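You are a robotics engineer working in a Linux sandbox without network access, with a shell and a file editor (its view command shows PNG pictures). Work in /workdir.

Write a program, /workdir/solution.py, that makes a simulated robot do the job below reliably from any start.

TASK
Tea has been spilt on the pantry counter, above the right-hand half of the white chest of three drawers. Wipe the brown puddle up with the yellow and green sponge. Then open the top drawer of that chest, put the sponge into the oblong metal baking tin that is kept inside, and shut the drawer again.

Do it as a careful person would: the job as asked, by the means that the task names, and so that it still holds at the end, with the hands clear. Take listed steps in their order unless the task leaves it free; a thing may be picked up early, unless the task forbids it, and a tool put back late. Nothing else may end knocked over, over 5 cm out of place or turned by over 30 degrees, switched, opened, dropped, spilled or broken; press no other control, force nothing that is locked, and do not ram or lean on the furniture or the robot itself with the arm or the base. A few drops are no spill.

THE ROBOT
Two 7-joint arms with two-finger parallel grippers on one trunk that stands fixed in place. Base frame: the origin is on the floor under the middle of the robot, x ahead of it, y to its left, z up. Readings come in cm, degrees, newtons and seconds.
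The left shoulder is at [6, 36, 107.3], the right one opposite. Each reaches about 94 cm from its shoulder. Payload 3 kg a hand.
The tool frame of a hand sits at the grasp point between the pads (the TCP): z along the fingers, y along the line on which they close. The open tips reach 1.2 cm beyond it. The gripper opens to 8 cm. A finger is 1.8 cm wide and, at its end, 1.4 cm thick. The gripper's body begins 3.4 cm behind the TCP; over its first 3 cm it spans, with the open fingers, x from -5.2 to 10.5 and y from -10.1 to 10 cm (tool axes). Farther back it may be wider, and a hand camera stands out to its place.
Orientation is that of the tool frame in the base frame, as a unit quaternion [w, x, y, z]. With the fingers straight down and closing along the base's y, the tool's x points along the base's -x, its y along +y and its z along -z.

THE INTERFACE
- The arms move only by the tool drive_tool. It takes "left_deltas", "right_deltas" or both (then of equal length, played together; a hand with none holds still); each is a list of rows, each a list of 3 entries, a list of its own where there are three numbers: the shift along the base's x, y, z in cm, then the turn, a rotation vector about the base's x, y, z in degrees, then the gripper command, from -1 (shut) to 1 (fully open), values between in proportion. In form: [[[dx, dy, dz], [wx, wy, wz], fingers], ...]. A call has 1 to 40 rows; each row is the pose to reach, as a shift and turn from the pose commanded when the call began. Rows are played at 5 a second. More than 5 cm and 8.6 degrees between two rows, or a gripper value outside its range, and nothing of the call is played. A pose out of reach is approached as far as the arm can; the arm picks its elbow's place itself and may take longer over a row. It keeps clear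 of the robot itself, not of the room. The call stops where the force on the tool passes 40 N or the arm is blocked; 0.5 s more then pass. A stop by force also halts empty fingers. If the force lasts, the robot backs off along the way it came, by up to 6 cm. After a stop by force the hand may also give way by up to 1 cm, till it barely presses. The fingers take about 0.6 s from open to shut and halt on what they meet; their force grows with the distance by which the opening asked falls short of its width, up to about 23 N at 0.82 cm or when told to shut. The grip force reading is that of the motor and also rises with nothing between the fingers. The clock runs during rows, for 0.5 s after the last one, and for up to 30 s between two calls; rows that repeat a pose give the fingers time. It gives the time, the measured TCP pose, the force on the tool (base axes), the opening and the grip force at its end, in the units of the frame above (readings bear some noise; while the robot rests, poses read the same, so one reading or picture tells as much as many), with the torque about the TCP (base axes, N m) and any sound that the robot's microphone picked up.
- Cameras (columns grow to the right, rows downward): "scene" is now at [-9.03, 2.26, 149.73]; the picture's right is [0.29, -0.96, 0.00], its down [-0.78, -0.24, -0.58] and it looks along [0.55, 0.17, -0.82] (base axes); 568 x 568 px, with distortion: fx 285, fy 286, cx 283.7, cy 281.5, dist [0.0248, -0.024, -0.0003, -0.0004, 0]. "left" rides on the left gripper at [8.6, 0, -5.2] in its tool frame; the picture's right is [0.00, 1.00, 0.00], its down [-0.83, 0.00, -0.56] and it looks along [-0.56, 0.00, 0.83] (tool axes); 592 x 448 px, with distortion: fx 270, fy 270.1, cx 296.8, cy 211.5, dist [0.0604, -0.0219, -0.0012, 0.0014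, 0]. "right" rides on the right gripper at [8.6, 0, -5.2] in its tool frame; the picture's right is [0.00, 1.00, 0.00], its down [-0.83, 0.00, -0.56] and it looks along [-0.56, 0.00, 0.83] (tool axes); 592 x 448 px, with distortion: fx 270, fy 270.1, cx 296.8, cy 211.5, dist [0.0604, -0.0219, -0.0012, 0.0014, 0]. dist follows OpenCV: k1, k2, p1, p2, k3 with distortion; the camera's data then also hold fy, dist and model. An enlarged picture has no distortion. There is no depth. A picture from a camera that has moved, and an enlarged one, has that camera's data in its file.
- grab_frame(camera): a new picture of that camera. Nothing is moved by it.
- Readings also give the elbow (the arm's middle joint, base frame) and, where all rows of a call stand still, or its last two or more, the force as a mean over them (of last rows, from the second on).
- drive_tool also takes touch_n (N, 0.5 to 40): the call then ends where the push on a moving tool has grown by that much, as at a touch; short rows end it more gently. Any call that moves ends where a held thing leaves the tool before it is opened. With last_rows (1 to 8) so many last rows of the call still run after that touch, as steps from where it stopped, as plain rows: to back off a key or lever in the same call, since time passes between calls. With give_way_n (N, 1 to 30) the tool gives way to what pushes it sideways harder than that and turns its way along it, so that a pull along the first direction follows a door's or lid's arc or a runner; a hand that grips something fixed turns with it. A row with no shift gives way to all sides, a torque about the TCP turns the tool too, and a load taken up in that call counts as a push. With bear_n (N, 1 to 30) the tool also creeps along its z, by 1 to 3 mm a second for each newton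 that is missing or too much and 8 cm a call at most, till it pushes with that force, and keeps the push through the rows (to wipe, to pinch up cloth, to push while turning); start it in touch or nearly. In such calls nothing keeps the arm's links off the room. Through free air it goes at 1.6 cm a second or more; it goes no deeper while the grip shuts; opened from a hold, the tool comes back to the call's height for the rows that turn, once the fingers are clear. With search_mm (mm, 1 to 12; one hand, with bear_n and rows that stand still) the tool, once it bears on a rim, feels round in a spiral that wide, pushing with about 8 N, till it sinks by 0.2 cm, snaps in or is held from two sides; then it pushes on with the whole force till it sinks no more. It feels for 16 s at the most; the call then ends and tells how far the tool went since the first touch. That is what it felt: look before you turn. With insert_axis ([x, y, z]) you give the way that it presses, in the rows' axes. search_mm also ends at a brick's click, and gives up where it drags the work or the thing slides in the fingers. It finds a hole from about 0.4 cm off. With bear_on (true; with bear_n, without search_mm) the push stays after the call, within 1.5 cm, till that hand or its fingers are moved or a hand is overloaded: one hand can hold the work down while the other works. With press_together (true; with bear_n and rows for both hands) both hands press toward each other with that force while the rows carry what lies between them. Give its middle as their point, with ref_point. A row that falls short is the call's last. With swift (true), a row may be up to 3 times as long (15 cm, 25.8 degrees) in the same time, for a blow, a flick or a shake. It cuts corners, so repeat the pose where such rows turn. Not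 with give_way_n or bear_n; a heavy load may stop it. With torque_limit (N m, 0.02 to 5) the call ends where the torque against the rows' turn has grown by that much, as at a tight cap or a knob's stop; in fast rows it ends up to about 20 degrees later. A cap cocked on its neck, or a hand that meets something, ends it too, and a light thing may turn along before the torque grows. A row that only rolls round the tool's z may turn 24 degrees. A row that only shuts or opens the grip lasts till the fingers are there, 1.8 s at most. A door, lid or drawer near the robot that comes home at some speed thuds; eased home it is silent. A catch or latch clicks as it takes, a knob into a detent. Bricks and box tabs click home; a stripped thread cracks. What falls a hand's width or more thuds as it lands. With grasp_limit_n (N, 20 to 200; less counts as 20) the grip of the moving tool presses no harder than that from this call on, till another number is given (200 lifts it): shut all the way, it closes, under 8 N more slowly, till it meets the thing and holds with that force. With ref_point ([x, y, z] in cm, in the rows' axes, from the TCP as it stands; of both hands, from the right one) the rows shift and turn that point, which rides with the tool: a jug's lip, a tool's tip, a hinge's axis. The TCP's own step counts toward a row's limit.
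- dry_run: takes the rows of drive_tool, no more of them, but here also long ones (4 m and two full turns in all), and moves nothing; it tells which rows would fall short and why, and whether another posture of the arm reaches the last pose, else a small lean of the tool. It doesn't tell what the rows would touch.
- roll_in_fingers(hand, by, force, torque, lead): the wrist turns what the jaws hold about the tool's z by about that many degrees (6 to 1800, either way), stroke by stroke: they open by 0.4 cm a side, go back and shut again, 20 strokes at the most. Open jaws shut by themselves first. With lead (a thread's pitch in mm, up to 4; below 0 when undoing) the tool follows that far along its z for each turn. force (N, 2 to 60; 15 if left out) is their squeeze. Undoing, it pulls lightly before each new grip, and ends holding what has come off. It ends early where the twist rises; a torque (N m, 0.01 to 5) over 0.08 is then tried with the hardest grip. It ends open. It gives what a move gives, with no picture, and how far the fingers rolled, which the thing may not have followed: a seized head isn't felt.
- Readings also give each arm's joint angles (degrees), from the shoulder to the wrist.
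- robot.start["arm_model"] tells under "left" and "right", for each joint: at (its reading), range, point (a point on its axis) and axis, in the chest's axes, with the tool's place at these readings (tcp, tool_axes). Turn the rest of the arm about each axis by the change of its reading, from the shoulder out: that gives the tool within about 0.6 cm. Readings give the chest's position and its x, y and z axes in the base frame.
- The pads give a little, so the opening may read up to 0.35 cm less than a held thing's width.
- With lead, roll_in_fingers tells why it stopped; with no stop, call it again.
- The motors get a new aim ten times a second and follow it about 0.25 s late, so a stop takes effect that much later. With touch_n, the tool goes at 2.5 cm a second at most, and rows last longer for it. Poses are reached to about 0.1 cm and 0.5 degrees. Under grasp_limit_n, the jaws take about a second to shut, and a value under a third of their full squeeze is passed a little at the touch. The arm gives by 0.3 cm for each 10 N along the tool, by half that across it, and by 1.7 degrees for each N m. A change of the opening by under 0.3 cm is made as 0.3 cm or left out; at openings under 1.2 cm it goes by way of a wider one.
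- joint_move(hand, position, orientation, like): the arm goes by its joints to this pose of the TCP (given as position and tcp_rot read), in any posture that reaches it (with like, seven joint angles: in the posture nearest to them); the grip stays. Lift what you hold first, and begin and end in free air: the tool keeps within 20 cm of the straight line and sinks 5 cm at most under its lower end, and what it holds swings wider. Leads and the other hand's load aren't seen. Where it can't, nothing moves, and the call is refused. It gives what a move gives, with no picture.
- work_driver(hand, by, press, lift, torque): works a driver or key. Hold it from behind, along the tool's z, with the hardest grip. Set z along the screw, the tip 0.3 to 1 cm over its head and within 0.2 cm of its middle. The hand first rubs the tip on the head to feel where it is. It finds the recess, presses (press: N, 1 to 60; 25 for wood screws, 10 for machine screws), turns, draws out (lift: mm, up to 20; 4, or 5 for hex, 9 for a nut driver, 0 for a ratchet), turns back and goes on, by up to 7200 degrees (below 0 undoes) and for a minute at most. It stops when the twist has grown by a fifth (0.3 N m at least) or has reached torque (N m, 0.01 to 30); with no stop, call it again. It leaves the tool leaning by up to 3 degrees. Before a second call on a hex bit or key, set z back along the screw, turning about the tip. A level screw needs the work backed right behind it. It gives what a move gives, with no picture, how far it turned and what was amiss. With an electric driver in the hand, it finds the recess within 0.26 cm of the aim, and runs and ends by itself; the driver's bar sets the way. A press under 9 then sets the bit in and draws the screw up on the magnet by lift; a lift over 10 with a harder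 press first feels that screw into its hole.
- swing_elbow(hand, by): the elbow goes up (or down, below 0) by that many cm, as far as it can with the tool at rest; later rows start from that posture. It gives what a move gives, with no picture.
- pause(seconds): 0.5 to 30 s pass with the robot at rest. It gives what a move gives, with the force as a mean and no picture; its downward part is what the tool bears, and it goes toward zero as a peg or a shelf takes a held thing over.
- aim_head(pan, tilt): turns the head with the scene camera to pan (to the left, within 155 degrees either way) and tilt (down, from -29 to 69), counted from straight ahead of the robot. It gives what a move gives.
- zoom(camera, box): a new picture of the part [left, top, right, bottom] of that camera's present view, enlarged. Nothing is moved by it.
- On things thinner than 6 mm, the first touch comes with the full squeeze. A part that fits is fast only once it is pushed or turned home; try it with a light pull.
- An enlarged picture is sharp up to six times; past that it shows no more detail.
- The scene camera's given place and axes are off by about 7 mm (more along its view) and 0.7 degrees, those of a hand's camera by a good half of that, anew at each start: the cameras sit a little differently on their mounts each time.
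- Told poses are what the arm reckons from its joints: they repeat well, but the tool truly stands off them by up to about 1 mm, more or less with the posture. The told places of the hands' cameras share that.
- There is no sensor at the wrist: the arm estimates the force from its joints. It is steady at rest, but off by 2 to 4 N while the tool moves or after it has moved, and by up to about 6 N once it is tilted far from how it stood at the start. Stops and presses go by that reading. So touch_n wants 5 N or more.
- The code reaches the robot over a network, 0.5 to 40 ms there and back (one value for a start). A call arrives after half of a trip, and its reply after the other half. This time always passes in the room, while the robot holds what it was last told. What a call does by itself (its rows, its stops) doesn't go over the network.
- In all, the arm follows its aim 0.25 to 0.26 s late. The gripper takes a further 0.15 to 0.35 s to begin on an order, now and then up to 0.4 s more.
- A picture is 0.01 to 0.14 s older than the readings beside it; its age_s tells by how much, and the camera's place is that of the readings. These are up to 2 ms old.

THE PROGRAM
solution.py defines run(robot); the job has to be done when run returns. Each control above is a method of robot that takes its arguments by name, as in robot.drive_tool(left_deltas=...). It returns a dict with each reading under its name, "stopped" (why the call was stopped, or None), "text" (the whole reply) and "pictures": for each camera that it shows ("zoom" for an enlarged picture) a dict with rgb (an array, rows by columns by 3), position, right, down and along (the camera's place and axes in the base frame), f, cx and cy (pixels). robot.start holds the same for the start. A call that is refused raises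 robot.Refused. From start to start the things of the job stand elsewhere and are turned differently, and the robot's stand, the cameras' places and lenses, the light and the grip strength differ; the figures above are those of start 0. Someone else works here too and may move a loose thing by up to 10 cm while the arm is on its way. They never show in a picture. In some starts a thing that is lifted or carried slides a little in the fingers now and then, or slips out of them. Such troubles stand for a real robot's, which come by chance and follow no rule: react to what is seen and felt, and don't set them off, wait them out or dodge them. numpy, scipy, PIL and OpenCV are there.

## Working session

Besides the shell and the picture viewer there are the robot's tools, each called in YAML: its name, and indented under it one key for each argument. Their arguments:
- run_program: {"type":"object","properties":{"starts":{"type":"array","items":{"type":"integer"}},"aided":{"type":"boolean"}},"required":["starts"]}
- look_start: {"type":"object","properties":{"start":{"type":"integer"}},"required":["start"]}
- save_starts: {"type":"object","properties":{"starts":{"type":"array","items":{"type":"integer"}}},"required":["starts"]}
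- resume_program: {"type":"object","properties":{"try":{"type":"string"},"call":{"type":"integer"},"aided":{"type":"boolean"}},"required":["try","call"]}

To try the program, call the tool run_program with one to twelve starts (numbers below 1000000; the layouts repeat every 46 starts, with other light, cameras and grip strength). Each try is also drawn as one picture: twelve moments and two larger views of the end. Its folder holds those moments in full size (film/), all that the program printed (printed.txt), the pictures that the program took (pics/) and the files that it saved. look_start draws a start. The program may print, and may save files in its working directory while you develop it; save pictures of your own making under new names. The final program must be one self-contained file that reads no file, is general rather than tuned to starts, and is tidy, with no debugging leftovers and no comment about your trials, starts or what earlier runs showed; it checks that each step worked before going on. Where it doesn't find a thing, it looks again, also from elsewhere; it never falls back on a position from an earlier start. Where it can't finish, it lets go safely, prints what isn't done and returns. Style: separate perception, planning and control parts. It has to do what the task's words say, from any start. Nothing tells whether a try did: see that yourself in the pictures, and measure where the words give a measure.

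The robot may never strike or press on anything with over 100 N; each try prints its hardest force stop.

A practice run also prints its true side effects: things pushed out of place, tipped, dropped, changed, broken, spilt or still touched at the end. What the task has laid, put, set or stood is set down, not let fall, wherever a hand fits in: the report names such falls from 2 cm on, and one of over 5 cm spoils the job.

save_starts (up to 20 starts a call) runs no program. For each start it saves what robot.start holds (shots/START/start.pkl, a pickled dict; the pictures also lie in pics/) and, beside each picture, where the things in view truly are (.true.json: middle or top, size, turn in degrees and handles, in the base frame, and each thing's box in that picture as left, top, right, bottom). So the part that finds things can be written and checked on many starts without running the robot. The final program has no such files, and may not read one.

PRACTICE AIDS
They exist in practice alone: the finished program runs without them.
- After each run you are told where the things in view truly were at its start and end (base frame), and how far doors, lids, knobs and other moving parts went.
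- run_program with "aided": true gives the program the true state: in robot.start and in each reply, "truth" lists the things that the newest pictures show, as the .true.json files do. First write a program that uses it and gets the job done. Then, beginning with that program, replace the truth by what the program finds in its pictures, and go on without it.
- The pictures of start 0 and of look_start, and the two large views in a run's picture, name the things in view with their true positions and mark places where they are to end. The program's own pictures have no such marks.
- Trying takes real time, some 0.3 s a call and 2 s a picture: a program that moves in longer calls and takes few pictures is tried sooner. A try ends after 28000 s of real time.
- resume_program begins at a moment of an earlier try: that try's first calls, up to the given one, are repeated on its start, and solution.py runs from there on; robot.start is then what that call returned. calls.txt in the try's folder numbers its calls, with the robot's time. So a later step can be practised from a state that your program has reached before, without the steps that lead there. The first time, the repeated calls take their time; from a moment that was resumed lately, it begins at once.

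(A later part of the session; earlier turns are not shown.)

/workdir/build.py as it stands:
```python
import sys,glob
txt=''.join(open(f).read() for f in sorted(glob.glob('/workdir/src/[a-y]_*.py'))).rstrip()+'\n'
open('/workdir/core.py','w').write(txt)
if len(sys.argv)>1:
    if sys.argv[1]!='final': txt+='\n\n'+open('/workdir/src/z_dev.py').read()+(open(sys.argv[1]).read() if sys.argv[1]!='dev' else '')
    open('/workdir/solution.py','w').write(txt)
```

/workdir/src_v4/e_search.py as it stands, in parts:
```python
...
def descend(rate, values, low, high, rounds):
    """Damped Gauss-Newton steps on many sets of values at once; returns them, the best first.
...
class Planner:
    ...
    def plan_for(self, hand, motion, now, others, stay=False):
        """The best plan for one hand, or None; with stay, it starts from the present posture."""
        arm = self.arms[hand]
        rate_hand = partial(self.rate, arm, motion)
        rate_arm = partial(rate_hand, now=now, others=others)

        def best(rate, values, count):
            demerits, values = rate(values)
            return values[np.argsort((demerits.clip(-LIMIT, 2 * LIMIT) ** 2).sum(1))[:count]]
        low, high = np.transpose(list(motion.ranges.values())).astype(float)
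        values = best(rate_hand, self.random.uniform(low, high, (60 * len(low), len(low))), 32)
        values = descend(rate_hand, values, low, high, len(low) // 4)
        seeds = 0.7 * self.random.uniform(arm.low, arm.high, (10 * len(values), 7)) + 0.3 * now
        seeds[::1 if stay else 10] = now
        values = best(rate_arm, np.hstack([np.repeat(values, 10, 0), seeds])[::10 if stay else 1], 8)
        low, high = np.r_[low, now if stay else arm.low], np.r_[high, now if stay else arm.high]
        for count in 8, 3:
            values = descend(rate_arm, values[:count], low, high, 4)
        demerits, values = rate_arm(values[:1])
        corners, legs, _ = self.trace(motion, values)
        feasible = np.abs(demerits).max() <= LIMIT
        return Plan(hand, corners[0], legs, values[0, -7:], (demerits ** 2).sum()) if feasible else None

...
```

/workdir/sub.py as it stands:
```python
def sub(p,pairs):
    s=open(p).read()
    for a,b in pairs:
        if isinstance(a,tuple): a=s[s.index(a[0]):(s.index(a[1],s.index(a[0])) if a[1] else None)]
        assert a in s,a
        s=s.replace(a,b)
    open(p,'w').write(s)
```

```bash
cd /workdir && cat src/b_see.py src/c_see.py; cat sb.py sb2.py sb3.py
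```

```text
# ------------------------------------------------------------------------------------------------
# Perception
# ------------------------------------------------------------------------------------------------
Sponge = namedtuple('Sponge', 'pose size')


class View:
    """A white-balanced picture, with its camera's pose in a frame of our choice."""

    def __init__(self, picture, frame=np.eye(4)):
        self.picture = picture
        axes = np.transpose([picture['right'], picture['down'], picture['along']])
        self.camera = np.linalg.inv(frame) @ pose(picture['position'], axes)
        rgb = picture['rgb'].astype(np.float32) + 1
        level = rgb.mean(2)
        low, high = np.percentile(level, [70, 95])
        white = np.median(rgb[(level >= low) & (level <= high)], 0)
        self.rgb = rgb / white
        self.grey = self.rgb.mean(2)
        self.blind = np.zeros(level.shape, np.uint8)

    def project(self, points):
        local = apply(np.linalg.inv(self.camera), points)
        flat = local[..., :2] / np.maximum(local[..., 2:], 1e-3)
        flat = np.clip(flat, -1.6, 1.6)
        x, y = flat[..., 0], flat[..., 1]
        k1, k2, p1, p2, k3 = self.picture.get('dist', [0] * 5)
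        square = x * x + y * y
        radial = 1 + square * (k1 + square * (k2 + square * k3))
        u = x * radial + 2 * p1 * x * y + p2 * (square + 2 * x * x)
        v = y * radial + 2 * p2 * x * y + p1 * (square + 2 * y * y)
        return np.stack([u * self.picture['f'] + self.picture['cx'],
                         v * self.picture.get('fy', self.picture['f']) + self.picture['cy']], -1)

    def sample(self, image, points, outside=0.0):
        """Values of an image of this view at a two-dimensional array of points."""
        return cv2.remap(image.astype(np.float32), self.project(points).astype(np.float32), None,
                         cv2.INTER_LINEAR, borderValue=[outside] * 3)

    def sees(self, points):
        return self.sample(self.blind, points, outside=1) < 0.01

    def outline(self, corners):
        """Mask of the pixels that a convex body with these corners covers."""
        hull = cv2.convexHull(self.project(corners).astype(np.int32))
        return cv2.fillConvexPoly(np.zeros_like(self.blind), hull, 1) > 0

    def hide(self, bodies):
        """Mark convex bodies, each given by its corners, as standing in front of the scene."""
        for corners in bodies:
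            self.blind[self.outline(corners)] = 1


def level_grid(n_range, l_range, z, step):
    return grid(np.arange(*n_range, step), np.arange(*l_range, step), [z])[:, :, 0]


def mount_error(view):
    """Shift of a hand camera from its told place, from where the open fingers' black pads end.

    The view is in the tool's frame.
    """
    seam = np.vstack([np.linspace([0.95, 4.86, 0.8], [0.95, 4.86, -0.5], 8),
                      np.linspace([0.85, 4.7, -0.63], [-0.5, 4.7, -0.63], 8)])
    grey = cv2.GaussianBlur(view.grey, (0, 0), 1)
    error = np.zeros(3)
    for span, width in (1.2, 0.2), (0.25, 0.08), (0.05, 0.06):
        trials = error + grid(*[np.linspace(-span, span, 13)] * 3).reshape(-1, 1, 3)
        contrast = sum(sign * view.sample(grey, (seam + [0, sign * width, 0]) * [1, side, 1] - trials)
                       for side in (1, -1) for sign in (1, -1)).mean(1)
        error = trials[contrast.argmax(), 0]
    return error


def dark_lines(grey, width):
    """How much darker than its light surroundings each pixel of a narrow line is, from 0 to 1."""
    around = cv2.morphologyEx(grey, cv2.MORPH_CLOSE, np.ones((width, width), np.uint8))
    return (around - grey) / np.maximum(around, 0.5)


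def find_chest(view):
    """The chest's pose in the view's frame, from the long black slit over its top drawer."""
    step, reach = 0.4, 130
    ground = level_grid((-reach, reach), (-reach, reach), SLIT_Z, step)
    lines = view.sample(np.where(view.blind, 0.15, dark_lines(view.grey, 7).clip(0, 0.5)), ground)
    middle = (reach / step, reach / step)
    offsets = np.abs(np.arange(-100, 101) * step)
    slit = offsets < SLIT_HALF - 0.5
    beyond = offsets > SLIT_HALF + 1
    template = (slit / slit.sum() - 0.5 * beyond / beyond.sum())[None].astype(np.float32)
    best, chest = 0.25, None
    for yaw in np.arange(-110, 110.1, 0.5):
        spin = cv2.getRotationMatrix2D(middle, -yaw, 1)
        spin[1, 2] -= (reach + 25) / step
        score = cv2.filter2D(cv2.warpAffine(lines, spin, (len(lines), 200)), -1, template)
        row, column = np.unravel_index(score.argmax(), score.shape)
        if score[row, column] > best:
            best = score[row, column]
            rotation = turn('z', yaw)
            chest = pose(rotation @ [25 + row * step - SLIT_N, column * step - reach, 0], rotation)
    return chest


def chest_error(view):
    """The chest's true pose in the view's chest frame, from a close look at the slit, or None."""
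    strip = level_grid((SLIT_N - 4, SLIT_N + 4), (-41, 41), SLIT_Z, 0.1)
    n, l = strip[:, 0, 0], strip[0, :, 1]
    grey = view.sample(view.grey, strip, outside=1)
    seen = view.sees(strip).all(0)
    depth = 1 - grey / np.maximum(np.percentile(grey, 60, axis=0), 0.1)
    weight = np.clip(depth - 0.55, 0, 1)
    centre = (weight * n[:, None]).sum(0) / (weight.sum(0) + 1e-9)
    used = seen & (depth.max(0) > 0.7)
    for tolerance in 2.0, 0.8, 0.3:
        if used.sum() < 250:
            return None
        line = np.polyfit(l[used], centre[used], 1)
        used = seen & (depth.max(0) > 0.7) & (np.abs(np.polyval(line, l) - centre) < tolerance)
    on_line = np.abs(n[:, None] - np.polyval(line, l)) < 0.25
    profile = (depth * on_line).sum(0) / np.maximum(on_line.sum(0), 1)
    rise = np.convolve(profile, np.r_[np.ones(8), 0, -np.ones(8)] / 8, 'same')
    whole = np.convolve(seen, np.ones(17), 'same') > 16
    ends = []
    for side in 1, -1:
        strength = -side * rise * (whole & (np.abs(l - side * SLIT_HALF) < 4.5))
        if strength.max() > 0.4:
            ends.append(l[strength.argmax()] - side * SLIT_HALF)
    if not ends:
        return None
    rotation = turn('z', -np.degrees(np.arctan(line[0])))
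    return pose([np.polyval(line, np.mean(ends)) - SLIT_N, np.mean(ends), 0], rotation)


def coloured(view, hues, least_saturation):
    hue, saturation, value = cv2.split(cv2.cvtColor(cv2.GaussianBlur(view.rgb, (0, 0), 0.7), cv2.COLOR_RGB2HSV))
    return (hue > hues[0]) & (hue < hues[1]) & (saturation > least_saturation) & (value > 0.03)


def without_specks(mask, size):
    disc = cv2.getStructuringElement(cv2.MORPH_ELLIPSE, (size, size))
    return cv2.morphologyEx(mask.astype(np.uint8), cv2.MORPH_OPEN, disc)


def sponge_mask(view):
    """Patches of yellow and green that are vivid or have some of the scourer's dark green in them."""
    mask = without_specks(coloured(view, (41.5, 150), 0.3), 3)
    mask = cv2.morphologyEx(mask, cv2.MORPH_CLOSE, np.ones((3, 3), np.uint8))
    count, labels = cv2.connectedComponents(mask)
    size, green, vivid = (np.bincount(labels[part], minlength=count) for part in (
        labels > 0, coloured(view, (100, 150), 0.3), coloured(view, (43.5, 150), 0.5)))
    return ((size > 20) & ((green > 0.02 * size) | (vivid > 0.5 * size)))[labels]


def find_sponge(view, floor, n_range, l_range):
    """The sponge as it rests on a level surface, on whichever of its sides, or None.

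    Its footprint is where both its foot and its top fall within its outline in the picture.
    """
    step, halo = 0.15, 0.4
    mask = sponge_mask(view)
    ground = level_grid(n_range, l_range, floor, step)
    best, found = 1.3, None
    for size in SPONGE, SPONGE[[0, 2, 1]], SPONGE[[1, 2, 0]]:
        footprint = np.minimum(view.sample(mask, ground + [0, 0, 0.3]),
                               view.sample(mask, ground + [0, 0, size[2] - 0.15])) > 0.5
        for outline in cv2.findContours(without_specks(footprint, 5), cv2.RETR_EXTERNAL, cv2.CHAIN_APPROX_NONE)[0]:
            points = ground[outline[:, 0, 1], outline[:, 0, 0], :2].astype(np.float32)
            middle, sides, yaw = cv2.minAreaRect(points)
            yaw += 90 * (sides[1] > sides[0])
            filled = cv2.contourArea(points) / (sides[0] * sides[1] + 1e-9)
            misfit = np.abs(np.sort(sides)[::-1] - halo - size[:2]).max() + 5 * max(0.88 - filled, 0)
            if misfit < best:
                best, found = misfit, Sponge(pose([*middle, floor + size[2] / 2], turn('z', yaw)), size)
    return found


def sponge_match(view, sponge):
    """How well the sponge in the picture covers the place given, from 0 to 1."""
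    expected = view.outline(apply(sponge.pose, box_corners(np.zeros(3), sponge.size / 2)))
    seen, free = sponge_mask(view), view.blind == 0
    return (expected & seen & free).sum() / max(((expected | seen) & free).sum(), 1)


def sponge_in_tin(view, tin):
    """Whether the sponge shows within the tin's rim and nowhere juts out over it."""
    plane = level_grid((-15, 15), (-10, 10), TIN[2], 0.2)
    shaded_yellow = without_specks(coloured(view, (38, 60), 0.6) & (view.grey > 0.1), 5)
    area = 0.2 ** 2 * view.sample(sponge_mask(view) | shaded_yellow, apply(tin, plane))
    within = (np.abs(plane[..., :2]) < TIN[:2] / 2 + 0.5).all(-1)
    return area[within].sum() > 12 and area[~within].sum() < 5


def find_tea(view):
    """Points (n, l) of the tea on the counter over the right-hand half of the chest."""
    step = 0.15
    ground = level_grid((COUNTER_EDGE + 0.5, 19), (-FRONT_HALF, 0), COUNTER_Z, step)
    brown = coloured(view, (25, 41.5), 0.3) & (view.grey > 0.2) & (view.blind == 0)
    brown &= cv2.dilate(sponge_mask(view).astype(np.uint8), np.ones((9, 9), np.uint8)) == 0
    wet = ground[without_specks(view.sample(brown, ground) > 0.5, 5) > 0, :2]
    return wet[np.linalg.norm(wet - np.median(wet, 0), axis=1) < 11] if len(wet) else wet


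def drawer_opening(view):
    """How far the top drawer is out, or None: its front is the first light edge before a black gap."""
    openings = np.arange(-2, DRAWER_TRAVEL + 3, 0.1)
    edge = grid(FRONT_BACK - openings, np.linspace(-31, 31, 63), [FRONT_TOP])[:, :, 0]
    light = np.minimum(*(view.sample(view.grey, edge - [d, 0, 0], outside=1) for d in (0.4, 1.3)))
    dark = view.sample(view.grey, edge + [0.35, 0, 0])
    seen = view.sees(edge) & view.sees(edge - [0.7, 0, 0])
    count = np.maximum(seen.sum(1), 20)
    sharp = (seen & (light > 0.3) & (dark < 0.32 * light)).sum(1) > 0.6 * count
    if not sharp.any():
        return None
    first = np.abs(openings - openings[sharp][0] - 0.5) < 1
    return openings[(first * ((light - dark) * seen).sum(1) / count).argmax()]


def find_tin(view, opening):
    """Pose of the tin's foot, x along its length, or None: a grey oblong with a rim, on brown wood."""
    step, rim = 0.2, DRAWER_FLOOR + TIN[2]
    ground = level_grid((FRONT_BACK - opening - 2, 47 - opening), (-DRAWER_HALF - 4, 8), rim, step)
    eye = place_of(view.camera)

    def passing(z):
        return ground + (eye - ground) * (z - rim) / (eye[2] - rim)
    seen = (view.sees(ground) & (passing(80)[..., 0] < SLIT_N - 0.5) & (passing(84.6)[..., 0] < COUNTER_EDGE - 0.5)
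            & (passing(FRONT_TOP)[..., 0] > FRONT_BACK - opening + 0.5)).astype(np.float32)
    rgb = view.sample(cv2.GaussianBlur(view.rgb, (0, 0), 0.8), ground)
    smooth = cv2.GaussianBlur(rgb, (0, 0), 1)
    red, _, blue = cv2.split(smooth)
    brown = np.clip((red - blue) / (red + blue + 0.03), 0, 0.4) / 0.4 - 0.5
    colour = np.clip(np.ptp(smooth, axis=2) / (smooth.max(2) + smooth.min(2) + 0.03), 0, 0.4) / 0.4 - 0.5
    colour *= 1 - view.sample(sponge_mask(view), ground)
    light = np.log(rgb[..., 2] + 0.03)
    shine = np.clip(cv2.GaussianBlur(light, (0, 0), 0.7) - cv2.GaussianBlur(light, (0, 0), 2.5), -0.2, 0.2) / 0.2
    offsets = grid(*[np.arange(-70, 71) * step] * 2)

    def fit(yaw):
        corner = np.abs(offsets @ turn('z', yaw)[:2, :2]) - TIN[:2] / 2 + 1.2
        out = np.linalg.norm(np.maximum(corner, 0), axis=-1) + np.minimum(corner.max(-1), 0) - 1.2
        terms = ((brown, (out > 0.1) & (out < 1.2), 1), (colour, (out < -0.2) & (out > -1.2), -1),
                 (colour, out < -1.2, -0.7), (shine, np.abs(out + 0.1) < 0.15, 1))
        score = sum(cv2.filter2D(image * seen, -1, (weight * band / band.sum()).astype(np.float32),
                                 borderType=cv2.BORDER_CONSTANT) for image, band, weight in terms)
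        return score.max(), yaw, ground.reshape(-1, 3)[score.argmax()]
    _, yaw, _ = max(map(fit, range(0, 180, 4)), key=lambda result: result[0])
    score, yaw, middle = max(map(fit, yaw + np.arange(-3, 3.1, 0.75)), key=lambda result: result[0])
    return pose([*middle[:2], DRAWER_FLOOR], turn('z', yaw)) if score > 0.55 else None


from diag import *
import multiprocessing as mp, io, contextlib
def one(s):
    S,base,arms,P,q,sp,tin=setup(s); W=free_travel(base); room=pantry(base); out=''
    for h in HANDS: q[h]=P.plan_for(h,rest_motion(room,base,h),q[h],arms[other[h]].spheres(q[other[h]])).joints
    tin=shifted(tin,[-W,0,0]); r=pantry(base,W,tin)
    m=after_pick(r,Sponge(pose([8,-6.5,89.1]),SPONGE),stow_motion(r,tin),STOWING_GRIP)
    for h in HANDS:
        o=arms[other[h]].spheres(q[other[h]]); t=time.time(); p=P.plan_for(h,m,q[h],o)
        v=dict(zip(m.ranges,last['v'][0])); c,legs,_=P.trace(m,last['v']); sp=c[0,6]@legs[1].hold.pose[0]
        out+='%2d %-5s %s %5.0f lean %3.0f along %4.1f q%d skew %3.0f nose %3.0f bank %3.0f drop %.1f fall %.1f %s %.0fs\n'%(s,h,'ok ' if p else 'NO ',(last['d']**2).sum(),v['lean'],v['along'],round(v['quarter']),v['skew'],np.degrees(np.arcsin(abs(sp[2,0]))),v['bank'],v['drop'],sp[2,3]-63.4,desc(c[0,6]),time.time()-t)
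    return out
if __name__=='__main__':
    with mp.Pool(2) as p: print(''.join(p.map(one,[int(x) for x in sys.argv[1:]],1)))
from diag import *
import multiprocessing as mp
def one(a):
    s,dn,dl,dy=a
    S,base,arms,P,q,sp,tin=setup(s); W=free_travel(base); room=pantry(base); out=''
    for h in HANDS: q[h]=P.plan_for(h,rest_motion(room,base,h),q[h],arms[other[h]].spheres(q[other[h]])).joints
    tin=pose(place_of(tin)+[-W+dn,dl,0],turn('z',dy)@axes_of(tin)); r=pantry(base,W,tin)
    m=after_pick(r,Sponge(pose([8,-6.5,89.1]),SPONGE),stow_motion(r,tin),STOWING_GRIP)
    for h in HANDS:
        o=arms[other[h]].spheres(q[other[h]]); t=time.time(); p=P.plan_for(h,m,q[h],o)
        v=dict(zip(m.ranges,last['v'][0])); c,legs,_=P.trace(m,last['v']); sp=c[0,6]@legs[1].hold.pose[0]
        out+='%-18s %-5s %s %5.0f lean %3.0f along %4.1f q%d skew %3.0f nose %3.0f bank %3.0f fall %.1f %s\n'%(a,h,'ok ' if p else 'NO ',(last['d']**2).sum(),v['lean'],v['along'],round(v['quarter']),v['skew'],np.degrees(np.arcsin(abs(sp[2,0]))),v['bank'],sp[2,3]-63.4,desc(c[0,6]))
    return out
if __name__=='__main__':
    with mp.Pool(2) as p: print(''.join(p.map(one,[(int(s),*d) for s in sys.argv[1:] for d in ((0,0,0),(-3.1,1.6,0),(-2.8,2,-8))],1)))
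from diag import *
import multiprocessing as mp, core
def plan_for(self, hand, motion, now, others, cfg):
    N,keep,r0,sched=cfg
    arm = self.arms[hand]
    rate_hand = partial(self.rate, arm, motion); rate_arm = partial(rate_hand, now=now, others=others)
    def best(rate, values, count):
        demerits, values = rate(values)
        return values[np.argsort((demerits.clip(-LIMIT, 2 * LIMIT) ** 2).sum(1))[:count]]
    low, high = np.transpose(list(motion.ranges.values())).astype(float)
    values = best(rate_hand, self.random.uniform(low, high, (N * len(low), len(low))), keep)
    values = descend(rate_hand, values, low, high, r0)
    hc=(rate_hand(values[:1])[0]**2).sum()
    seeds = 0.7 * self.random.uniform(arm.low, arm.high, (10 * len(values), 7)) + 0.3 * now
    seeds[::10] = now
    values = best(rate_arm, np.hstack([np.repeat(values, 10, 0), seeds]), sched[0][0])
    low, high = np.r_[low, arm.low], np.r_[high, arm.high]; hist=[]
    for count,r in sched:
        values = descend(rate_arm, values[:count], low, high, r); hist.append(round((rate_arm(values[:1])[0]**2).sum()))
    return hc,hist
CFG={'base':(60,32,4,((8,4),(3,4),(1,12))),'hand':(60,32,12,((8,4),(3,4),(1,12))),'wide':(150,64,8,((16,4),(5,6),(2,10)))}
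def one(a):
    s,h=a
    S,base,arms,P,q,sp,tin=setup(s); W=free_travel(base); room=pantry(base); out=''
    for k in HANDS: q[k]=P.plan_for(k,rest_motion(room,base,k),q[k],arms[other[k]].spheres(q[other[k]])).joints
    tin=shifted(tin,[-W,0,0]); r=pantry(base,W,tin)
    m=after_pick(r,Sponge(pose([8,-6.5,89.1]),SPONGE),stow_motion(r,tin),STOWING_GRIP); o=arms[other[h]].spheres(q[other[h]])
    for name,cfg in CFG.items():
        out+='%s %s'%(a,name); t=time.time()
        for k in range(2):
            hc,hist=plan_for(P,h,m,q[h],o,cfg); d=last['d']; v=dict(zip(m.ranges,last['v'][0])); c,legs,_=P.trace(m,last['v']); sp=c[0,6]@legs[1].hold.pose[0]
            out+=' | hand %.0f arm %s max %.1f q%d fall %.1f'%(hc,hist,np.abs(d).max(),round(v['quarter']),sp[2,3]-63.4)
        out+=' %.0fs\n'%((time.time()-t)/2)
    return out
if __name__=='__main__':
    with mp.Pool(2) as p: print(''.join(p.map(one,[(int(s),h) for s in sys.argv[1:] for h in HANDS],1)))
```

```bash
cd /workdir && export OMP_NUM_THREADS=1 && cp -r src src_v5 && cat diag.py && python3 - <<'E'
from sub import sub
sub('src/e_search.py',[(("        values = best(rate_hand, self.random.uniform(low, high, (60 * len(low), len(low))), 32)","        seeds = 0.7"),
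"""        effort = max(len(low), 8)
        values = best(rate_hand, self.random.uniform(low, high, (10 * effort ** 2, len(low))), 4 * effort)
        values = descend(rate_hand, values, low, high, len(low) // 2)
"""),
("[::10 if stay else 1], 8)","[::10 if stay else 1], effort)"),
("""        for count in 8, 3:
            values = descend(rate_arm, values[:count], low, high, 4)""",
"""        for count, rounds in (effort, 4), (effort // 3 + 1, 5):
            values = descend(rate_arm, values[:count], low, high, rounds)""")])
E
sed -n 78,104p src/e_search.py; python3 build.py; time python3 sb.py 4 6 13 19 20 24 28 29
```

```text
from tq import *
import core
last={}
_rate=Planner.rate
def rate(self,arm,motion,values,now=None,others=None):
    r=_rate(self,arm,motion,values,now,others); last.update(d=r[0],v=r[1],m=motion); return r
Planner.rate=rate
def forced(P,h,m,q,o):
    p=P.plan_for(h,m,q,o); c,legs,_=P.trace(m,last['v'])
    print('   ',{k:round(float(x),1) for k,x in zip(m.ranges,last['v'][0])},'feasible' if p else 'INFEASIBLE')
    return Plan(h,c[0],legs,last['v'][0,-7:],(last['d']**2).sum())
def diag(arm,plan,others):
    poses,ends=interpolate(plan.corners,1.0,4); q=plan.joints[None]; Q=[]
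    for p in poses:
        q,_=arm.inverse(p[None],q,10); Q.append(q[0])
    Q=np.array(Q)
    for i,leg in enumerate(plan.legs):
        m=slice(ends[i],ends[i+1]+1); g=hand_gaps(poses[m][None],leg)[0].min(0)
        c=arm.spheres(Q[m]); sg=np.min([point_gaps(c,gr)-arm.radii for gr in leg.room[1:]],0).min(0)[2:15]
        print('    leg',i,desc(plan.corners[i+1]),'fing %.1f'%g[:6].min(),'hand',' '.join('%.1f'%x for x in g[6:12]),'load %.1f'%g[-1],'arm %.1f(%d)'%(arm.gaps(Q[m],leg.room,others).min(),sg.argmin()+2),'slack %.0f(j%d)'%(np.minimum(Q[m]-arm.low,arm.high-Q[m]).min(),np.minimum(Q[m]-arm.low,arm.high-Q[m]).min(0).argmin()+1),'str %.1f'%arm.stretch(poses[m]).max())
if __name__=='__main__':
  what=sys.argv[1]; s=int(sys.argv[2]); S,base,arms,P,q,sp,tin=setup(s); W=free_travel(base); room=pantry(base)
  for h in HANDS: q[h]=P.plan_for(h,rest_motion(room,base,h),q[h],arms[other[h]].spheres(q[other[h]])).joints
  tin=shifted(tin,[-W,0,0]); r=pantry(base,W,tin)
  if what=='stow': m=after_pick(r,Sponge(pose([8,-6.5,89.1]),SPONGE),stow_motion(r,tin),STOWING_GRIP); print('tin',desc(tin@pose([0,0,0],tool_axes())))
  if what=='fetch': m=after_pick(room,sp,set_down_motion(room),FETCHING_GRIP)
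  for h in sys.argv[3:]:
    o=arms[other[h]].spheres(q[other[h]]); t=time.time(); p=forced(P,h,m,q[h],o)
    print(h,'%.1f in %.0fs'%(p.cost,time.time()-t),p.joints.round(),'fall %.1f'%((p.corners[6]@p.legs[1].hold.pose[0])[2,3]-63.4)); diag(arms[h],p._replace(corners=p.corners[:9],legs=p.legs[:8]),o)
        arm = self.arms[hand]
        rate_hand = partial(self.rate, arm, motion)
        rate_arm = partial(rate_hand, now=now, others=others)

        def best(rate, values, count):
            demerits, values = rate(values)
            return values[np.argsort((demerits.clip(-LIMIT, 2 * LIMIT) ** 2).sum(1))[:count]]
        low, high = np.transpose(list(motion.ranges.values())).astype(float)
        effort = max(len(low), 8)
        values = best(rate_hand, self.random.uniform(low, high, (10 * effort ** 2, len(low))), 4 * effort)
        values = descend(rate_hand, values, low, high, len(low) // 2)
        seeds = 0.7 * self.random.uniform(arm.low, arm.high, (10 * len(values), 7)) + 0.3 * now
        seeds[::1 if stay else 10] = now
        values = best(rate_arm, np.hstack([np.repeat(values, 10, 0), seeds])[::10 if stay else 1], effort)
        low, high = np.r_[low, now if stay else arm.low], np.r_[high, now if stay else arm.high]
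        for count, rounds in (effort, 4), (effort // 3 + 1, 5):
            values = descend(rate_arm, values[:count], low, high, rounds)
        demerits, values = rate_arm(values[:1])
        corners, legs, _ = self.trace(motion, values)
        feasible = np.abs(demerits).max() <= LIMIT
        return Plan(hand, corners[0], legs, values[0, -7:], (demerits ** 2).sum()) if feasible else None

    def route(self, hand, start, goal, leg, others):
        """Postures that lead through free air from start to goal, or None."""
        arm = self.arms[hand]

        def clearance(joints):
 4 left  ok     54 lean  22 along -2.4 q0 skew  14 nose   8 bank  -1 drop 2.0 fall 2.6 (-0.4 -21.3 67.4) z=(0.23 -0.00 -0.97) head 2 28s
 4 right ok     58 lean  39 along -1.0 q0 skew  13 nose  16 bank  -2 drop 1.7 fall 2.9 (1.3 -21.6 67.7) z=(0.40 -0.02 -0.92) head 2 29s
 6 left  ok     50 lean  36 along -3.2 q0 skew  -1 nose  39 bank -24 drop 0.0 fall 3.4 (-4.7 -23.3 69.4) z=(0.02 -0.33 -0.94) head 17 25s
 6 right ok     39 lean  26 along -2.3 q0 skew  -7 nose  22 bank -10 drop 0.7 fall 2.8 (-3.5 -23.5 68.0) z=(0.07 -0.16 -0.98) head 1 24s
13 left  ok    110 lean  29 along -3.2 q0 skew  -9 nose  14 bank -21 drop 2.0 fall 4.0 (-0.3 -24.5 69.2) z=(0.24 -0.33 -0.91) head 5 29s
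13 right NO    423 lean  39 along -3.2 q0 skew -16 nose  22 bank -17 drop 0.8 fall 3.1 (0.4 -24.3 68.5) z=(0.26 -0.29 -0.92) head -0 31s
19 left  ok     57 lean -29 along  3.2 q2 skew  -4 nose  61 bank -31 drop 0.0 fall 3.8 (-3.3 -25.1 70.3) z=(0.38 -0.48 -0.79) head -22 26s
19 right ok     59 lean  15 along -3.2 q0 skew  -5 nose  61 bank  24 drop 0.0 fall 3.7 (-3.9 -25.2 70.3) z=(0.60 -0.47 -0.65) head 165 26s
20 left  ok     61 lean -23 along  3.2 q0 skew   1 nose  42 bank -35 drop 0.0 fall 3.7 (-2.5 -25.2 69.9) z=(0.32 -0.46 -0.82) head -0 29s
20 right ok     62 lean -24 along  3.2 q0 skew   3 nose  38 bank -32 drop 0.2 fall 3.7 (-1.3 -25.1 69.7) z=(0.28 -0.42 -0.86) head 3 27s
24 left  ok     36 lean  32 along -3.2 q2 skew   2 nose  33 bank -22 drop 0.0 fall 3.1 (-5.3 -23.1 68.9) z=(0.07 -0.31 -0.95) head 22 27s
24 right ok     36 lean  42 along -2.5 q2 skew  12 nose  34 bank -13 drop 0.0 fall 2.8 (-4.7 -23.1 68.3) z=(0.20 -0.10 -0.97) head 30 26s
28 left  ok     25 lean  -9 along  2.2 q2 skew  -9 nose  29 bank  -3 drop 0.2 fall 2.4 (-2.9 -20.6 67.7) z=(0.33 -0.14 -0.93) head -14 29s
28 right ok     16 lean  18 along -3.2 q2 skew   9 nose  19 bank  -0 drop 0.4 fall 1.8 (-6.5 -20.4 67.2) z=(-0.02 -0.01 -1.00) head 4 28s
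29 left  ok     37 lean -14 along  3.2 q0 skew  -0 nose  46 bank  -8 drop 0.0 fall 3.0 (-1.8 -23.0 69.5) z=(0.51 -0.18 -0.84) head -8 28s
29 right ok     42 lean  57 along -3.2 q0 skew  -0 nose  42 bank  -5 drop 0.0 fall 2.8 (-2.8 -22.8 69.2) z=(0.25 -0.08 -0.97) head -2 28s

real	3m41.252s
user	6m59.367s
sys	0m6.205s
```

```bash
cd /workdir && export OMP_NUM_THREADS=1 && python3 build.py dev && echo ok
```

```text
ok
```

run_program:
  starts: [657,709,756,782,146,832]

```text
start 657: the program ran to its end; ended at 296 s after 115 calls; force stops 0; side effects: spare sponge was dropped, not set down; sponge was let fall 6 cm into its place; picture: runs/035_start657/film.png
truly, at the start (base frame, cm): sponge middle [66.5, 25.5, 89.1]; top pantry drawer middle [67.5, 32.3, 67.0], slid to 0.0 (shut 0.0, open 29.6); loaf pan middle [94.3, 24.4, 64.4], turned -41.0 degrees; black tea box middle [50.8, 48.7, 90.3], turned -130.0 degrees; chai tea box middle [44.1, 55.4, 90.3], turned -136.0 degrees; wooden tray middle [56.0, 51.1, 90.4], turned -135.0 degrees; lemon tea box middle [58.5, 56.4, 90.3], turned -133.0 degrees; mint tea box middle [51.8, 63.1, 90.3], turned -139.0 degrees
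truly, at the end (base frame, cm): sponge middle [93.3, 24.5, 65.0]; top pantry drawer middle [67.5, 32.3, 67.0], slid to 0.0 (shut 0.0, open 29.6); loaf pan middle [94.3, 24.4, 64.4], turned -41.0 degrees; chai tea box middle [44.1, 55.4, 90.3], turned -136.0 degrees; black tea box middle [50.8, 48.7, 90.3], turned -130.0 degrees; microwave timer dial middle [61.0, -54.8, 101.2], turned to 0.0 degrees (shut 0.0, open 180.0); microwave start button middle [60.3, -56.6, 94.9], slid to -0.0 (shut 0.0, open 0.3); wooden tray middle [56.0, 51.1, 90.4], turned -135.0 degrees; mint tea box middle [51.8, 63.1, 90.3], turned -139.0 degrees; microwave stop button middle [62.9, -54.0, 94.9], slid to -0.0 (shut 0.0, open 0.3); lemon tea box middle [58.5, 56.4, 90.3], turned -133.0 degrees; slotted wooden block middle [52.8, -72.7, 97.5], turned -139.0 degrees
truly, parts that move: top pantry drawer slides from 0 (shut) to 296 (open) mm: 0 at the start, 0 to 224.3 on the way, 0 at the end; microwave timer dial turns from 0 (shut) to 180 (open) degrees: 0 at the start, 0 to 0 on the way, 0 at the end; microwave start button slides from 0 (shut) to 3 (open) mm: -0 at the start, -0 to -0 on the way, -0 at the end; microwave stop button slides from 0 (shut) to 3 (open) mm: -0 at the start, -0 to -0 on the way, -0 at the end; microwave door turns from 0 (shut) to 95 (open) degrees: 0 at the start, 0 to 0 on the way, 0 at the end; kettle switch turns from 0 (shut) to 14 (open) degrees: 0 at the start, 0 to 0 on the way, 0 at the end; kettle lid turns from 0 (shut) to 82 (open) degrees: -0 at the start, -0 to -0 on the way, -0 at the end; rice cooker cook button slides from 0 (shut) to 3 (open) mm: -0 at the start, -0 to -0 on the way, -0 at the end
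Done.

start 709: the program ran to its end; ended at 318 s after 116 calls; force stops 0; side effects: none; picture: runs/035_start709/film.png
truly, at the start (base frame, cm): sponge middle [70.6, 15.3, 89.1]; top pantry drawer middle [74.5, 25.3, 67.0], slid to 0.0 (shut 0.0, open 29.6); loaf pan middle [102.5, 16.1, 64.4], turned 134.0 degrees; black tea box middle [57.9, 41.7, 90.3], turned -130.0 degrees; chai tea box middle [51.2, 48.4, 90.3], turned -136.0 degrees; wooden tray middle [63.1, 44.0, 90.4], turned -135.0 degrees; lemon tea box middle [65.5, 49.3, 90.3], turned -133.0 degrees; mint tea box middle [58.8, 56.0, 90.3], turned -139.0 degrees; kettle switch middle [82.8, 27.2, 91.3], turned to 0.0 degrees (shut 0.0, open 14.0); microwave door middle [84.4, -48.3, 98.7], turned to 0.0 degrees (shut 0.0, open 95.0); kettle plug middle [91.9, 48.1, 103.0], turned -45.0 degrees; kettle lid middle [93.3, 24.0, 109.0], turned to -0.0 degrees (shut 0.0, open 82.0)
truly, at the end (base frame, cm): sponge middle [101.8, 15.4, 65.0]; top pantry drawer middle [74.5, 25.3, 67.0], slid to 0.0 (shut 0.0, open 29.6); loaf pan middle [102.5, 16.1, 64.4], turned 134.0 degrees; chai tea box middle [51.2, 48.4, 90.3], turned -136.0 degrees; black tea box middle [57.9, 41.7, 90.3], turned -130.0 degrees; wooden tray middle [63.1, 44.0, 90.4], turned -135.0 degrees; mint tea box middle [58.8, 56.0, 90.3], turned -139.0 degrees; lemon tea box middle [65.5, 49.3, 90.3], turned -133.0 degrees; microwave timer dial middle [68.1, -61.9, 101.2], turned to 0.0 degrees (shut 0.0, open 180.0)
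truly, parts that move: top pantry drawer slides from 0 (shut) to 296 (open) mm: 0 at the start, 0 to 289.7 on the way, 0 at the end; kettle switch turns from 0 (shut) to 14 (open) degrees: 0 at the start, 0 to 0 on the way, 0 at the end; microwave door turns from 0 (shut) to 95 (open) degrees: 0 at the start, 0 to 0 on the way, 0 at the end; kettle lid turns from 0 (shut) to 82 (open) degrees: -0 at the start, -0 to -0 on the way, -0 at the end; microwave timer dial turns from 0 (shut) to 180 (open) degrees: 0 at the start, 0 to 0 on the way, 0 at the end; microwave stop button slides from 0 (shut) to 3 (open) mm: -0 at the start, -0 to -0 on the way, -0 at the end; microwave start button slides from 0 (shut) to 3 (open) mm: -0 at the start, -0 to -0 on the way, -0 at the end; toaster browning dial turns from 0 (shut) to 250 (open) degrees: 100 at the start, 100 to 100 on the way, 100 at the end
Done.

start 756: the program ran to its end; ended at 329 s after 124 calls; force stops 0; side effects: sponge was let fall 3 cm into its place; picture: runs/035_start756/film.png
truly, at the start (base frame, cm): sponge middle [73.5, 18.4, 89.1]; top pantry drawer middle [74.5, 25.3, 67.0], slid to 0.0 (shut 0.0, open 29.6); loaf pan middle [101.5, 16.0, 64.4], turned -32.0 degrees; black tea box middle [57.9, 41.7, 90.3], turned -130.0 degrees; chai tea box middle [51.2, 48.4, 90.3], turned -136.0 degrees; wooden tray middle [63.1, 44.0, 90.4], turned -135.0 degrees; lemon tea box middle [65.5, 49.3, 90.3], turned -133.0 degrees; mint tea box middle [58.8, 56.0, 90.3], turned -139.0 degrees; microwave door middle [84.4, -48.3, 98.7], turned to 0.0 degrees (shut 0.0, open 95.0); toaster browning dial middle [99.8, -27.1, 91.3], turned to 100.0 degrees (shut 0.0, open 250.0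); toaster cancel button middle [102.5, -21.7, 91.3], slid to -0.0 (shut 0.0, open 0.2); kettle switch middle [82.8, 27.2, 91.3], turned to 0.0 degrees (shut 0.0, open 14.0)
truly, at the end (base frame, cm): sponge middle [102.0, 15.5, 63.4]; top pantry drawer middle [74.5, 25.3, 67.0], slid to 0.0 (shut 0.0, open 29.6); loaf pan middle [101.5, 16.0, 64.4], turned -32.0 degrees; chai tea box middle [51.2, 48.4, 90.3], turned -136.0 degrees; black tea box middle [57.9, 41.7, 90.3], turned -130.0 degrees; wooden tray middle [63.1, 44.0, 90.4], turned -135.0 degrees; mint tea box middle [58.8, 56.0, 90.3], turned -139.0 degrees; lemon tea box middle [65.5, 49.3, 90.3], turned -133.0 degrees; microwave timer dial middle [68.1, -61.9, 101.2], turned to 0.0 degrees (shut 0.0, open 180.0)
truly, parts that move: top pantry drawer slides from 0 (shut) to 296 (open) mm: 0 at the start, 0 to 290.5 on the way, 0 at the end; microwave door turns from 0 (shut) to 95 (open) degrees: 0 at the start, 0 to 0 on the way, 0 at the end; toaster browning dial turns from 0 (shut) to 250 (open) degrees: 100 at the start, 100 to 100 on the way, 100 at the end; toaster cancel button slides from 0 (shut) to 2 (open) mm: -0 at the start, -0 to -0 on the way, -0 at the end; kettle switch turns from 0 (shut) to 14 (open) degrees: 0 at the start, 0 to 0 on the way, 0 at the end; microwave stop button slides from 0 (shut) to 3 (open) mm: -0 at the start, -0 to -0 on the way, -0 at the end; microwave start button slides from 0 (shut) to 3 (open) mm: -0 at the start, -0 to -0 on the way, -0 at the end; microwave timer dial turns from 0 (shut) to 180 (open) degrees: 0 at the start, 0 to 0 on the way, 0 at the end
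Done.

start 782: the program ran to its end; ended at 177 s after 22 calls; force stops 0; side effects: spare sponge was laid on the spill, not wiped over it; picture: runs/035_start782/film.png
truly, at the start (base frame, cm): sponge middle [70.7, 9.5, 89.1]; top pantry drawer middle [74.5, 18.2, 67.0], slid to 0.0 (shut 0.0, open 29.6); loaf pan middle [96.4, 9.0, 64.4], turned -135.0 degrees; black tea box middle [57.9, 34.6, 90.3], turned -130.0 degrees; wooden tray middle [63.1, 36.9, 90.4], turned -135.0 degrees; chai tea box middle [51.2, 41.3, 90.3], turned -136.0 degrees; lemon tea box middle [65.5, 42.2, 90.3], turned -133.0 degrees; mint tea box middle [58.8, 48.9, 90.3], turned -139.0 degrees; kettle switch middle [82.8, 20.1, 91.3], turned to 0.0 degrees (shut 0.0, open 14.0); kettle lid middle [93.3, 16.9, 109.0], turned to -0.0 degrees (shut 0.0, open 82.0); kettle plug middle [91.9, 41.0, 103.0], turned -45.0 degrees; microwave door middle [84.4, -55.3, 98.7], turned to 0.0 degrees (shut 0.0, open 95.0); kettle middle [91.3, 15.0, 98.9], turned -135.0 degrees
truly, at the end (base frame, cm): sponge middle [70.7, 9.5, 89.1]; top pantry drawer middle [74.5, 18.2, 67.0], slid to 0.0 (shut 0.0, open 29.6); loaf pan middle [96.4, 9.0, 64.4], turned -135.0 degrees; chai tea box middle [51.2, 41.3, 90.3], turned -136.0 degrees; black tea box middle [57.9, 34.6, 90.3], turned -130.0 degrees; mint tea box middle [58.8, 48.9, 90.3], turned -139.0 degrees; wooden tray middle [63.1, 36.9, 90.4], turned -135.0 degrees; lemon tea box middle [65.5, 42.2, 90.3], turned -133.0 degrees
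truly, parts that move: top pantry drawer slides from 0 (shut) to 296 (open) mm: 0 at the start, 0 to 0 on the way, 0 at the end; kettle switch turns from 0 (shut) to 14 (open) degrees: 0 at the start, 0 to 0 on the way, 0 at the end; kettle lid turns from 0 (shut) to 82 (open) degrees: -0 at the start, -0 to -0 on the way, -0 at the end; microwave door turns from 0 (shut) to 95 (open) degrees: 0 at the start, 0 to 0 on the way, 0 at the end; toaster browning dial turns from 0 (shut) to 250 (open) degrees: 100 at the start, 100 to 100 on the way, 100 at the end; toaster cancel button slides from 0 (shut) to 2 (open) mm: -0 at the start, -0 to -0 on the way, -0 at the end; rice cooker cook button slides from 0 (shut) to 3 (open) mm: -0 at the start, -0 to -0 on the way, -0 at the end; rice cooker stop button slides from 0 (shut) to 3 (open) mm: -0 at the start, -0 to -0 on the way, -0 at the end
Setback: neither arm has room for the next move.
Setback: neither arm has room for the next move.
Setback: neither arm has room for the next move.
Setback: neither arm has room for the next move.
Setback: neither arm has room for the next move.
Not done: wipe up the tea (several tries came to nothing); open the drawer; put the sponge into the tin; shut the drawer.

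start 146: the program ran to its end; ended at 300 s after 112 calls; force stops 0; side effects: none; picture: runs/035_start146/film.png
truly, at the start (base frame, cm): sponge middle [71.2, 17.2, 89.1]; top pantry drawer middle [74.5, 25.3, 67.0], slid to 0.0 (shut 0.0, open 29.6); loaf pan middle [96.4, 16.1, 64.4], turned -135.0 degrees; black tea box middle [57.9, 41.7, 90.3], turned -130.0 degrees; chai tea box middle [51.2, 48.4, 90.3], turned -136.0 degrees; wooden tray middle [63.1, 44.0, 90.4], turned -135.0 degrees; lemon tea box middle [65.5, 49.3, 90.3], turned -133.0 degrees; mint tea box middle [58.8, 56.0, 90.3], turned -139.0 degrees; toaster browning dial middle [99.8, -27.1, 91.3], turned to 100.0 degrees (shut 0.0, open 250.0); toaster cancel button middle [102.5, -21.7, 91.3], slid to -0.0 (shut 0.0, open 0.2); microwave door middle [84.4, -48.3, 98.7], turned to 0.0 degrees (shut 0.0, open 95.0); kettle switch middle [82.8, 27.2, 91.3], turned to 0.0 degrees (shut 0.0, open 14.0); kettle middle [91.3, 22.0, 98.9], turned -135.0 degrees; kettle lid middle [93.3, 24.0, 109.0], turned to -0.0 degrees (shut 0.0, open 82.0)
truly, at the end (base frame, cm): sponge middle [95.6, 16.9, 63.4]; top pantry drawer middle [74.5, 25.3, 67.0], slid to 0.0 (shut 0.0, open 29.6); loaf pan middle [96.4, 16.1, 64.4], turned -135.0 degrees; chai tea box middle [51.2, 48.4, 90.3], turned -136.0 degrees; black tea box middle [57.9, 41.7, 90.3], turned -130.0 degrees; wooden tray middle [63.1, 44.0, 90.4], turned -135.0 degrees; mint tea box middle [58.8, 56.0, 90.3], turned -139.0 degrees; microwave timer dial middle [68.1, -61.9, 101.2], turned to 0.0 degrees (shut 0.0, open 180.0); lemon tea box middle [65.5, 49.3, 90.3], turned -133.0 degrees; microwave start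 button middle [67.4, -63.7, 94.9], slid to -0.0 (shut 0.0, open 0.3)
truly, parts that move: top pantry drawer slides from 0 (shut) to 296 (open) mm: 0 at the start, 0 to 291 on the way, 0 at the end; toaster browning dial turns from 0 (shut) to 250 (open) degrees: 100 at the start, 100 to 100 on the way, 100 at the end; toaster cancel button slides from 0 (shut) to 2 (open) mm: -0 at the start, -0 to -0 on the way, -0 at the end; microwave door turns from 0 (shut) to 95 (open) degrees: 0 at the start, 0 to 0 on the way, 0 at the end; kettle switch turns from 0 (shut) to 14 (open) degrees: 0 at the start, 0 to 0 on the way, 0 at the end; kettle lid turns from 0 (shut) to 82 (open) degrees: -0 at the start, -0 to -0 on the way, -0 at the end; microwave stop button slides from 0 (shut) to 3 (open) mm: -0 at the start, -0 to -0 on the way, -0 at the end; microwave start button slides from 0 (shut) to 3 (open) mm: -0 at the start, -0 to -0 on the way, -0 at the end
Done.

start 832: the program ran to its end; ended at 290 s after 110 calls; force stops 0; side effects: sponge was let fall 3 cm into its place; picture: runs/035_start832/film.png
truly, at the start (base frame, cm): sponge middle [65.3, 21.6, 89.1]; top pantry drawer middle [67.5, 32.3, 67.0], slid to 0.0 (shut 0.0, open 29.6); loaf pan middle [92.6, 25.4, 64.4], turned -57.0 degrees; black tea box middle [50.8, 48.7, 90.3], turned -130.0 degrees; chai tea box middle [44.1, 55.4, 90.3], turned -136.0 degrees; wooden tray middle [56.0, 51.1, 90.4], turned -135.0 degrees; lemon tea box middle [58.5, 56.4, 90.3], turned -133.0 degrees; toaster browning dial middle [92.7, -20.0, 91.3], turned to 100.0 degrees (shut 0.0, open 250.0); microwave door middle [77.3, -41.2, 98.7], turned to 0.0 degrees (shut 0.0, open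 95.0); toaster cancel button middle [95.4, -14.6, 91.3], slid to -0.0 (shut 0.0, open 0.2); mint tea box middle [51.7, 63.1, 90.3], turned -139.0 degrees; rice cooker cook button middle [100.1, 12.2, 100.0], slid to -0.0 (shut 0.0, open 0.3); kettle switch middle [75.7, 34.2, 91.3], turned to 0.0 degrees (shut 0.0, open 14.0)
truly, at the end (base frame, cm): sponge middle [88.6, 22.8, 63.4]; top pantry drawer middle [67.5, 32.3, 67.0], slid to 0.0 (shut 0.0, open 29.6); loaf pan middle [92.6, 25.4, 64.4], turned -57.0 degrees; chai tea box middle [44.1, 55.4, 90.3], turned -136.0 degrees; black tea box middle [50.8, 48.7, 90.3], turned -130.0 degrees; microwave timer dial middle [61.0, -54.8, 101.2], turned to 0.0 degrees (shut 0.0, open 180.0); wooden tray middle [56.0, 51.1, 90.4], turned -135.0 degrees; microwave start button middle [60.3, -56.6, 94.9], slid to -0.0 (shut 0.0, open 0.3); mint tea box middle [51.7, 63.1, 90.3], turned -139.0 degrees; microwave stop button middle [62.9, -54.0, 94.9], slid to -0.0 (shut 0.0, open 0.3); lemon tea box middle [58.5, 56.4, 90.3], turned -133.0 degrees; slotted wooden block middle [52.9, -72.7, 97.5], turned -139.0 degrees
truly, parts that move: top pantry drawer slides from 0 (shut) to 296 (open) mm: 0 at the start, 0 to 223 on the way, 0 at the end; toaster browning dial turns from 0 (shut) to 250 (open) degrees: 100 at the start, 100 to 100 on the way, 100 at the end; microwave door turns from 0 (shut) to 95 (open) degrees: 0 at the start, 0 to 0 on the way, 0 at the end; toaster cancel button slides from 0 (shut) to 2 (open) mm: -0 at the start, -0 to -0 on the way, -0 at the end; rice cooker cook button slides from 0 (shut) to 3 (open) mm: -0 at the start, -0 to -0 on the way, -0 at the end; kettle switch turns from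 0 (shut) to 14 (open) degrees: 0 at the start, 0 to 0 on the way, 0 at the end; microwave stop button slides from 0 (shut) to 3 (open) mm: -0 at the start, -0 to -0 on the way, -0 at the end; microwave timer dial turns from 0 (shut) to 180 (open) degrees: 0 at the start, 0 to 0 on the way, 0 at the end
Done.
```

```bash
cd /workdir && cut -c1-260 runs/035_start782/trace.txt | tail -40; echo ------; grep -n "stow" runs/035_start657/trace.txt | cut -c1-420
```

```text
plan left drag_sponge None
Setback: neither arm has room for the next move.
  view 5 #16 right views
  sponge ('(7.06 4.95 89.10 yaw 159.9)', array([9. , 6.2, 3.2]))
plan right take_sponge None
plan left take_sponge None
plan right free_sponge None
plan left free_sponge None
plan right drag_sponge None
plan left drag_sponge None
Setback: neither arm has room for the next move.
  view 6 #17 right views
  sponge ('(7.06 4.92 89.10 yaw 159.0)', array([9. , 6.2, 3.2]))
plan right take_sponge None
plan left take_sponge None
plan right free_sponge None
plan left free_sponge None
plan right drag_sponge None
plan left drag_sponge None
Setback: neither arm has room for the next move.
  view 7 #18 right views
  sponge ('(7.02 4.85 89.10 yaw 160.2)', array([9. , 6.2, 3.2]))
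plan right take_sponge None
plan left take_sponge None
plan right free_sponge None
plan left free_sponge None
plan right drag_sponge None
plan left drag_sponge None
Setback: neither arm has room for the next move.
  view 8 #19 right views
  sponge ('(7.02 4.86 89.10 yaw 159.0)', array([9. , 6.2, 3.2]))
plan right take_sponge None
plan left take_sponge None
plan right free_sponge None
plan left free_sponge None
plan right drag_sponge None
plan left drag_sponge None
Setback: neither arm has room for the next move.
  #22 follow right [[-4, -51, -9, 145, -7, 86, -10]]
Not done: wipe up the tea (several tries came to nothing); open the drawer; put the sponge into the tin; shut the drawer.
------
90:  view 13 #75 right stow
```

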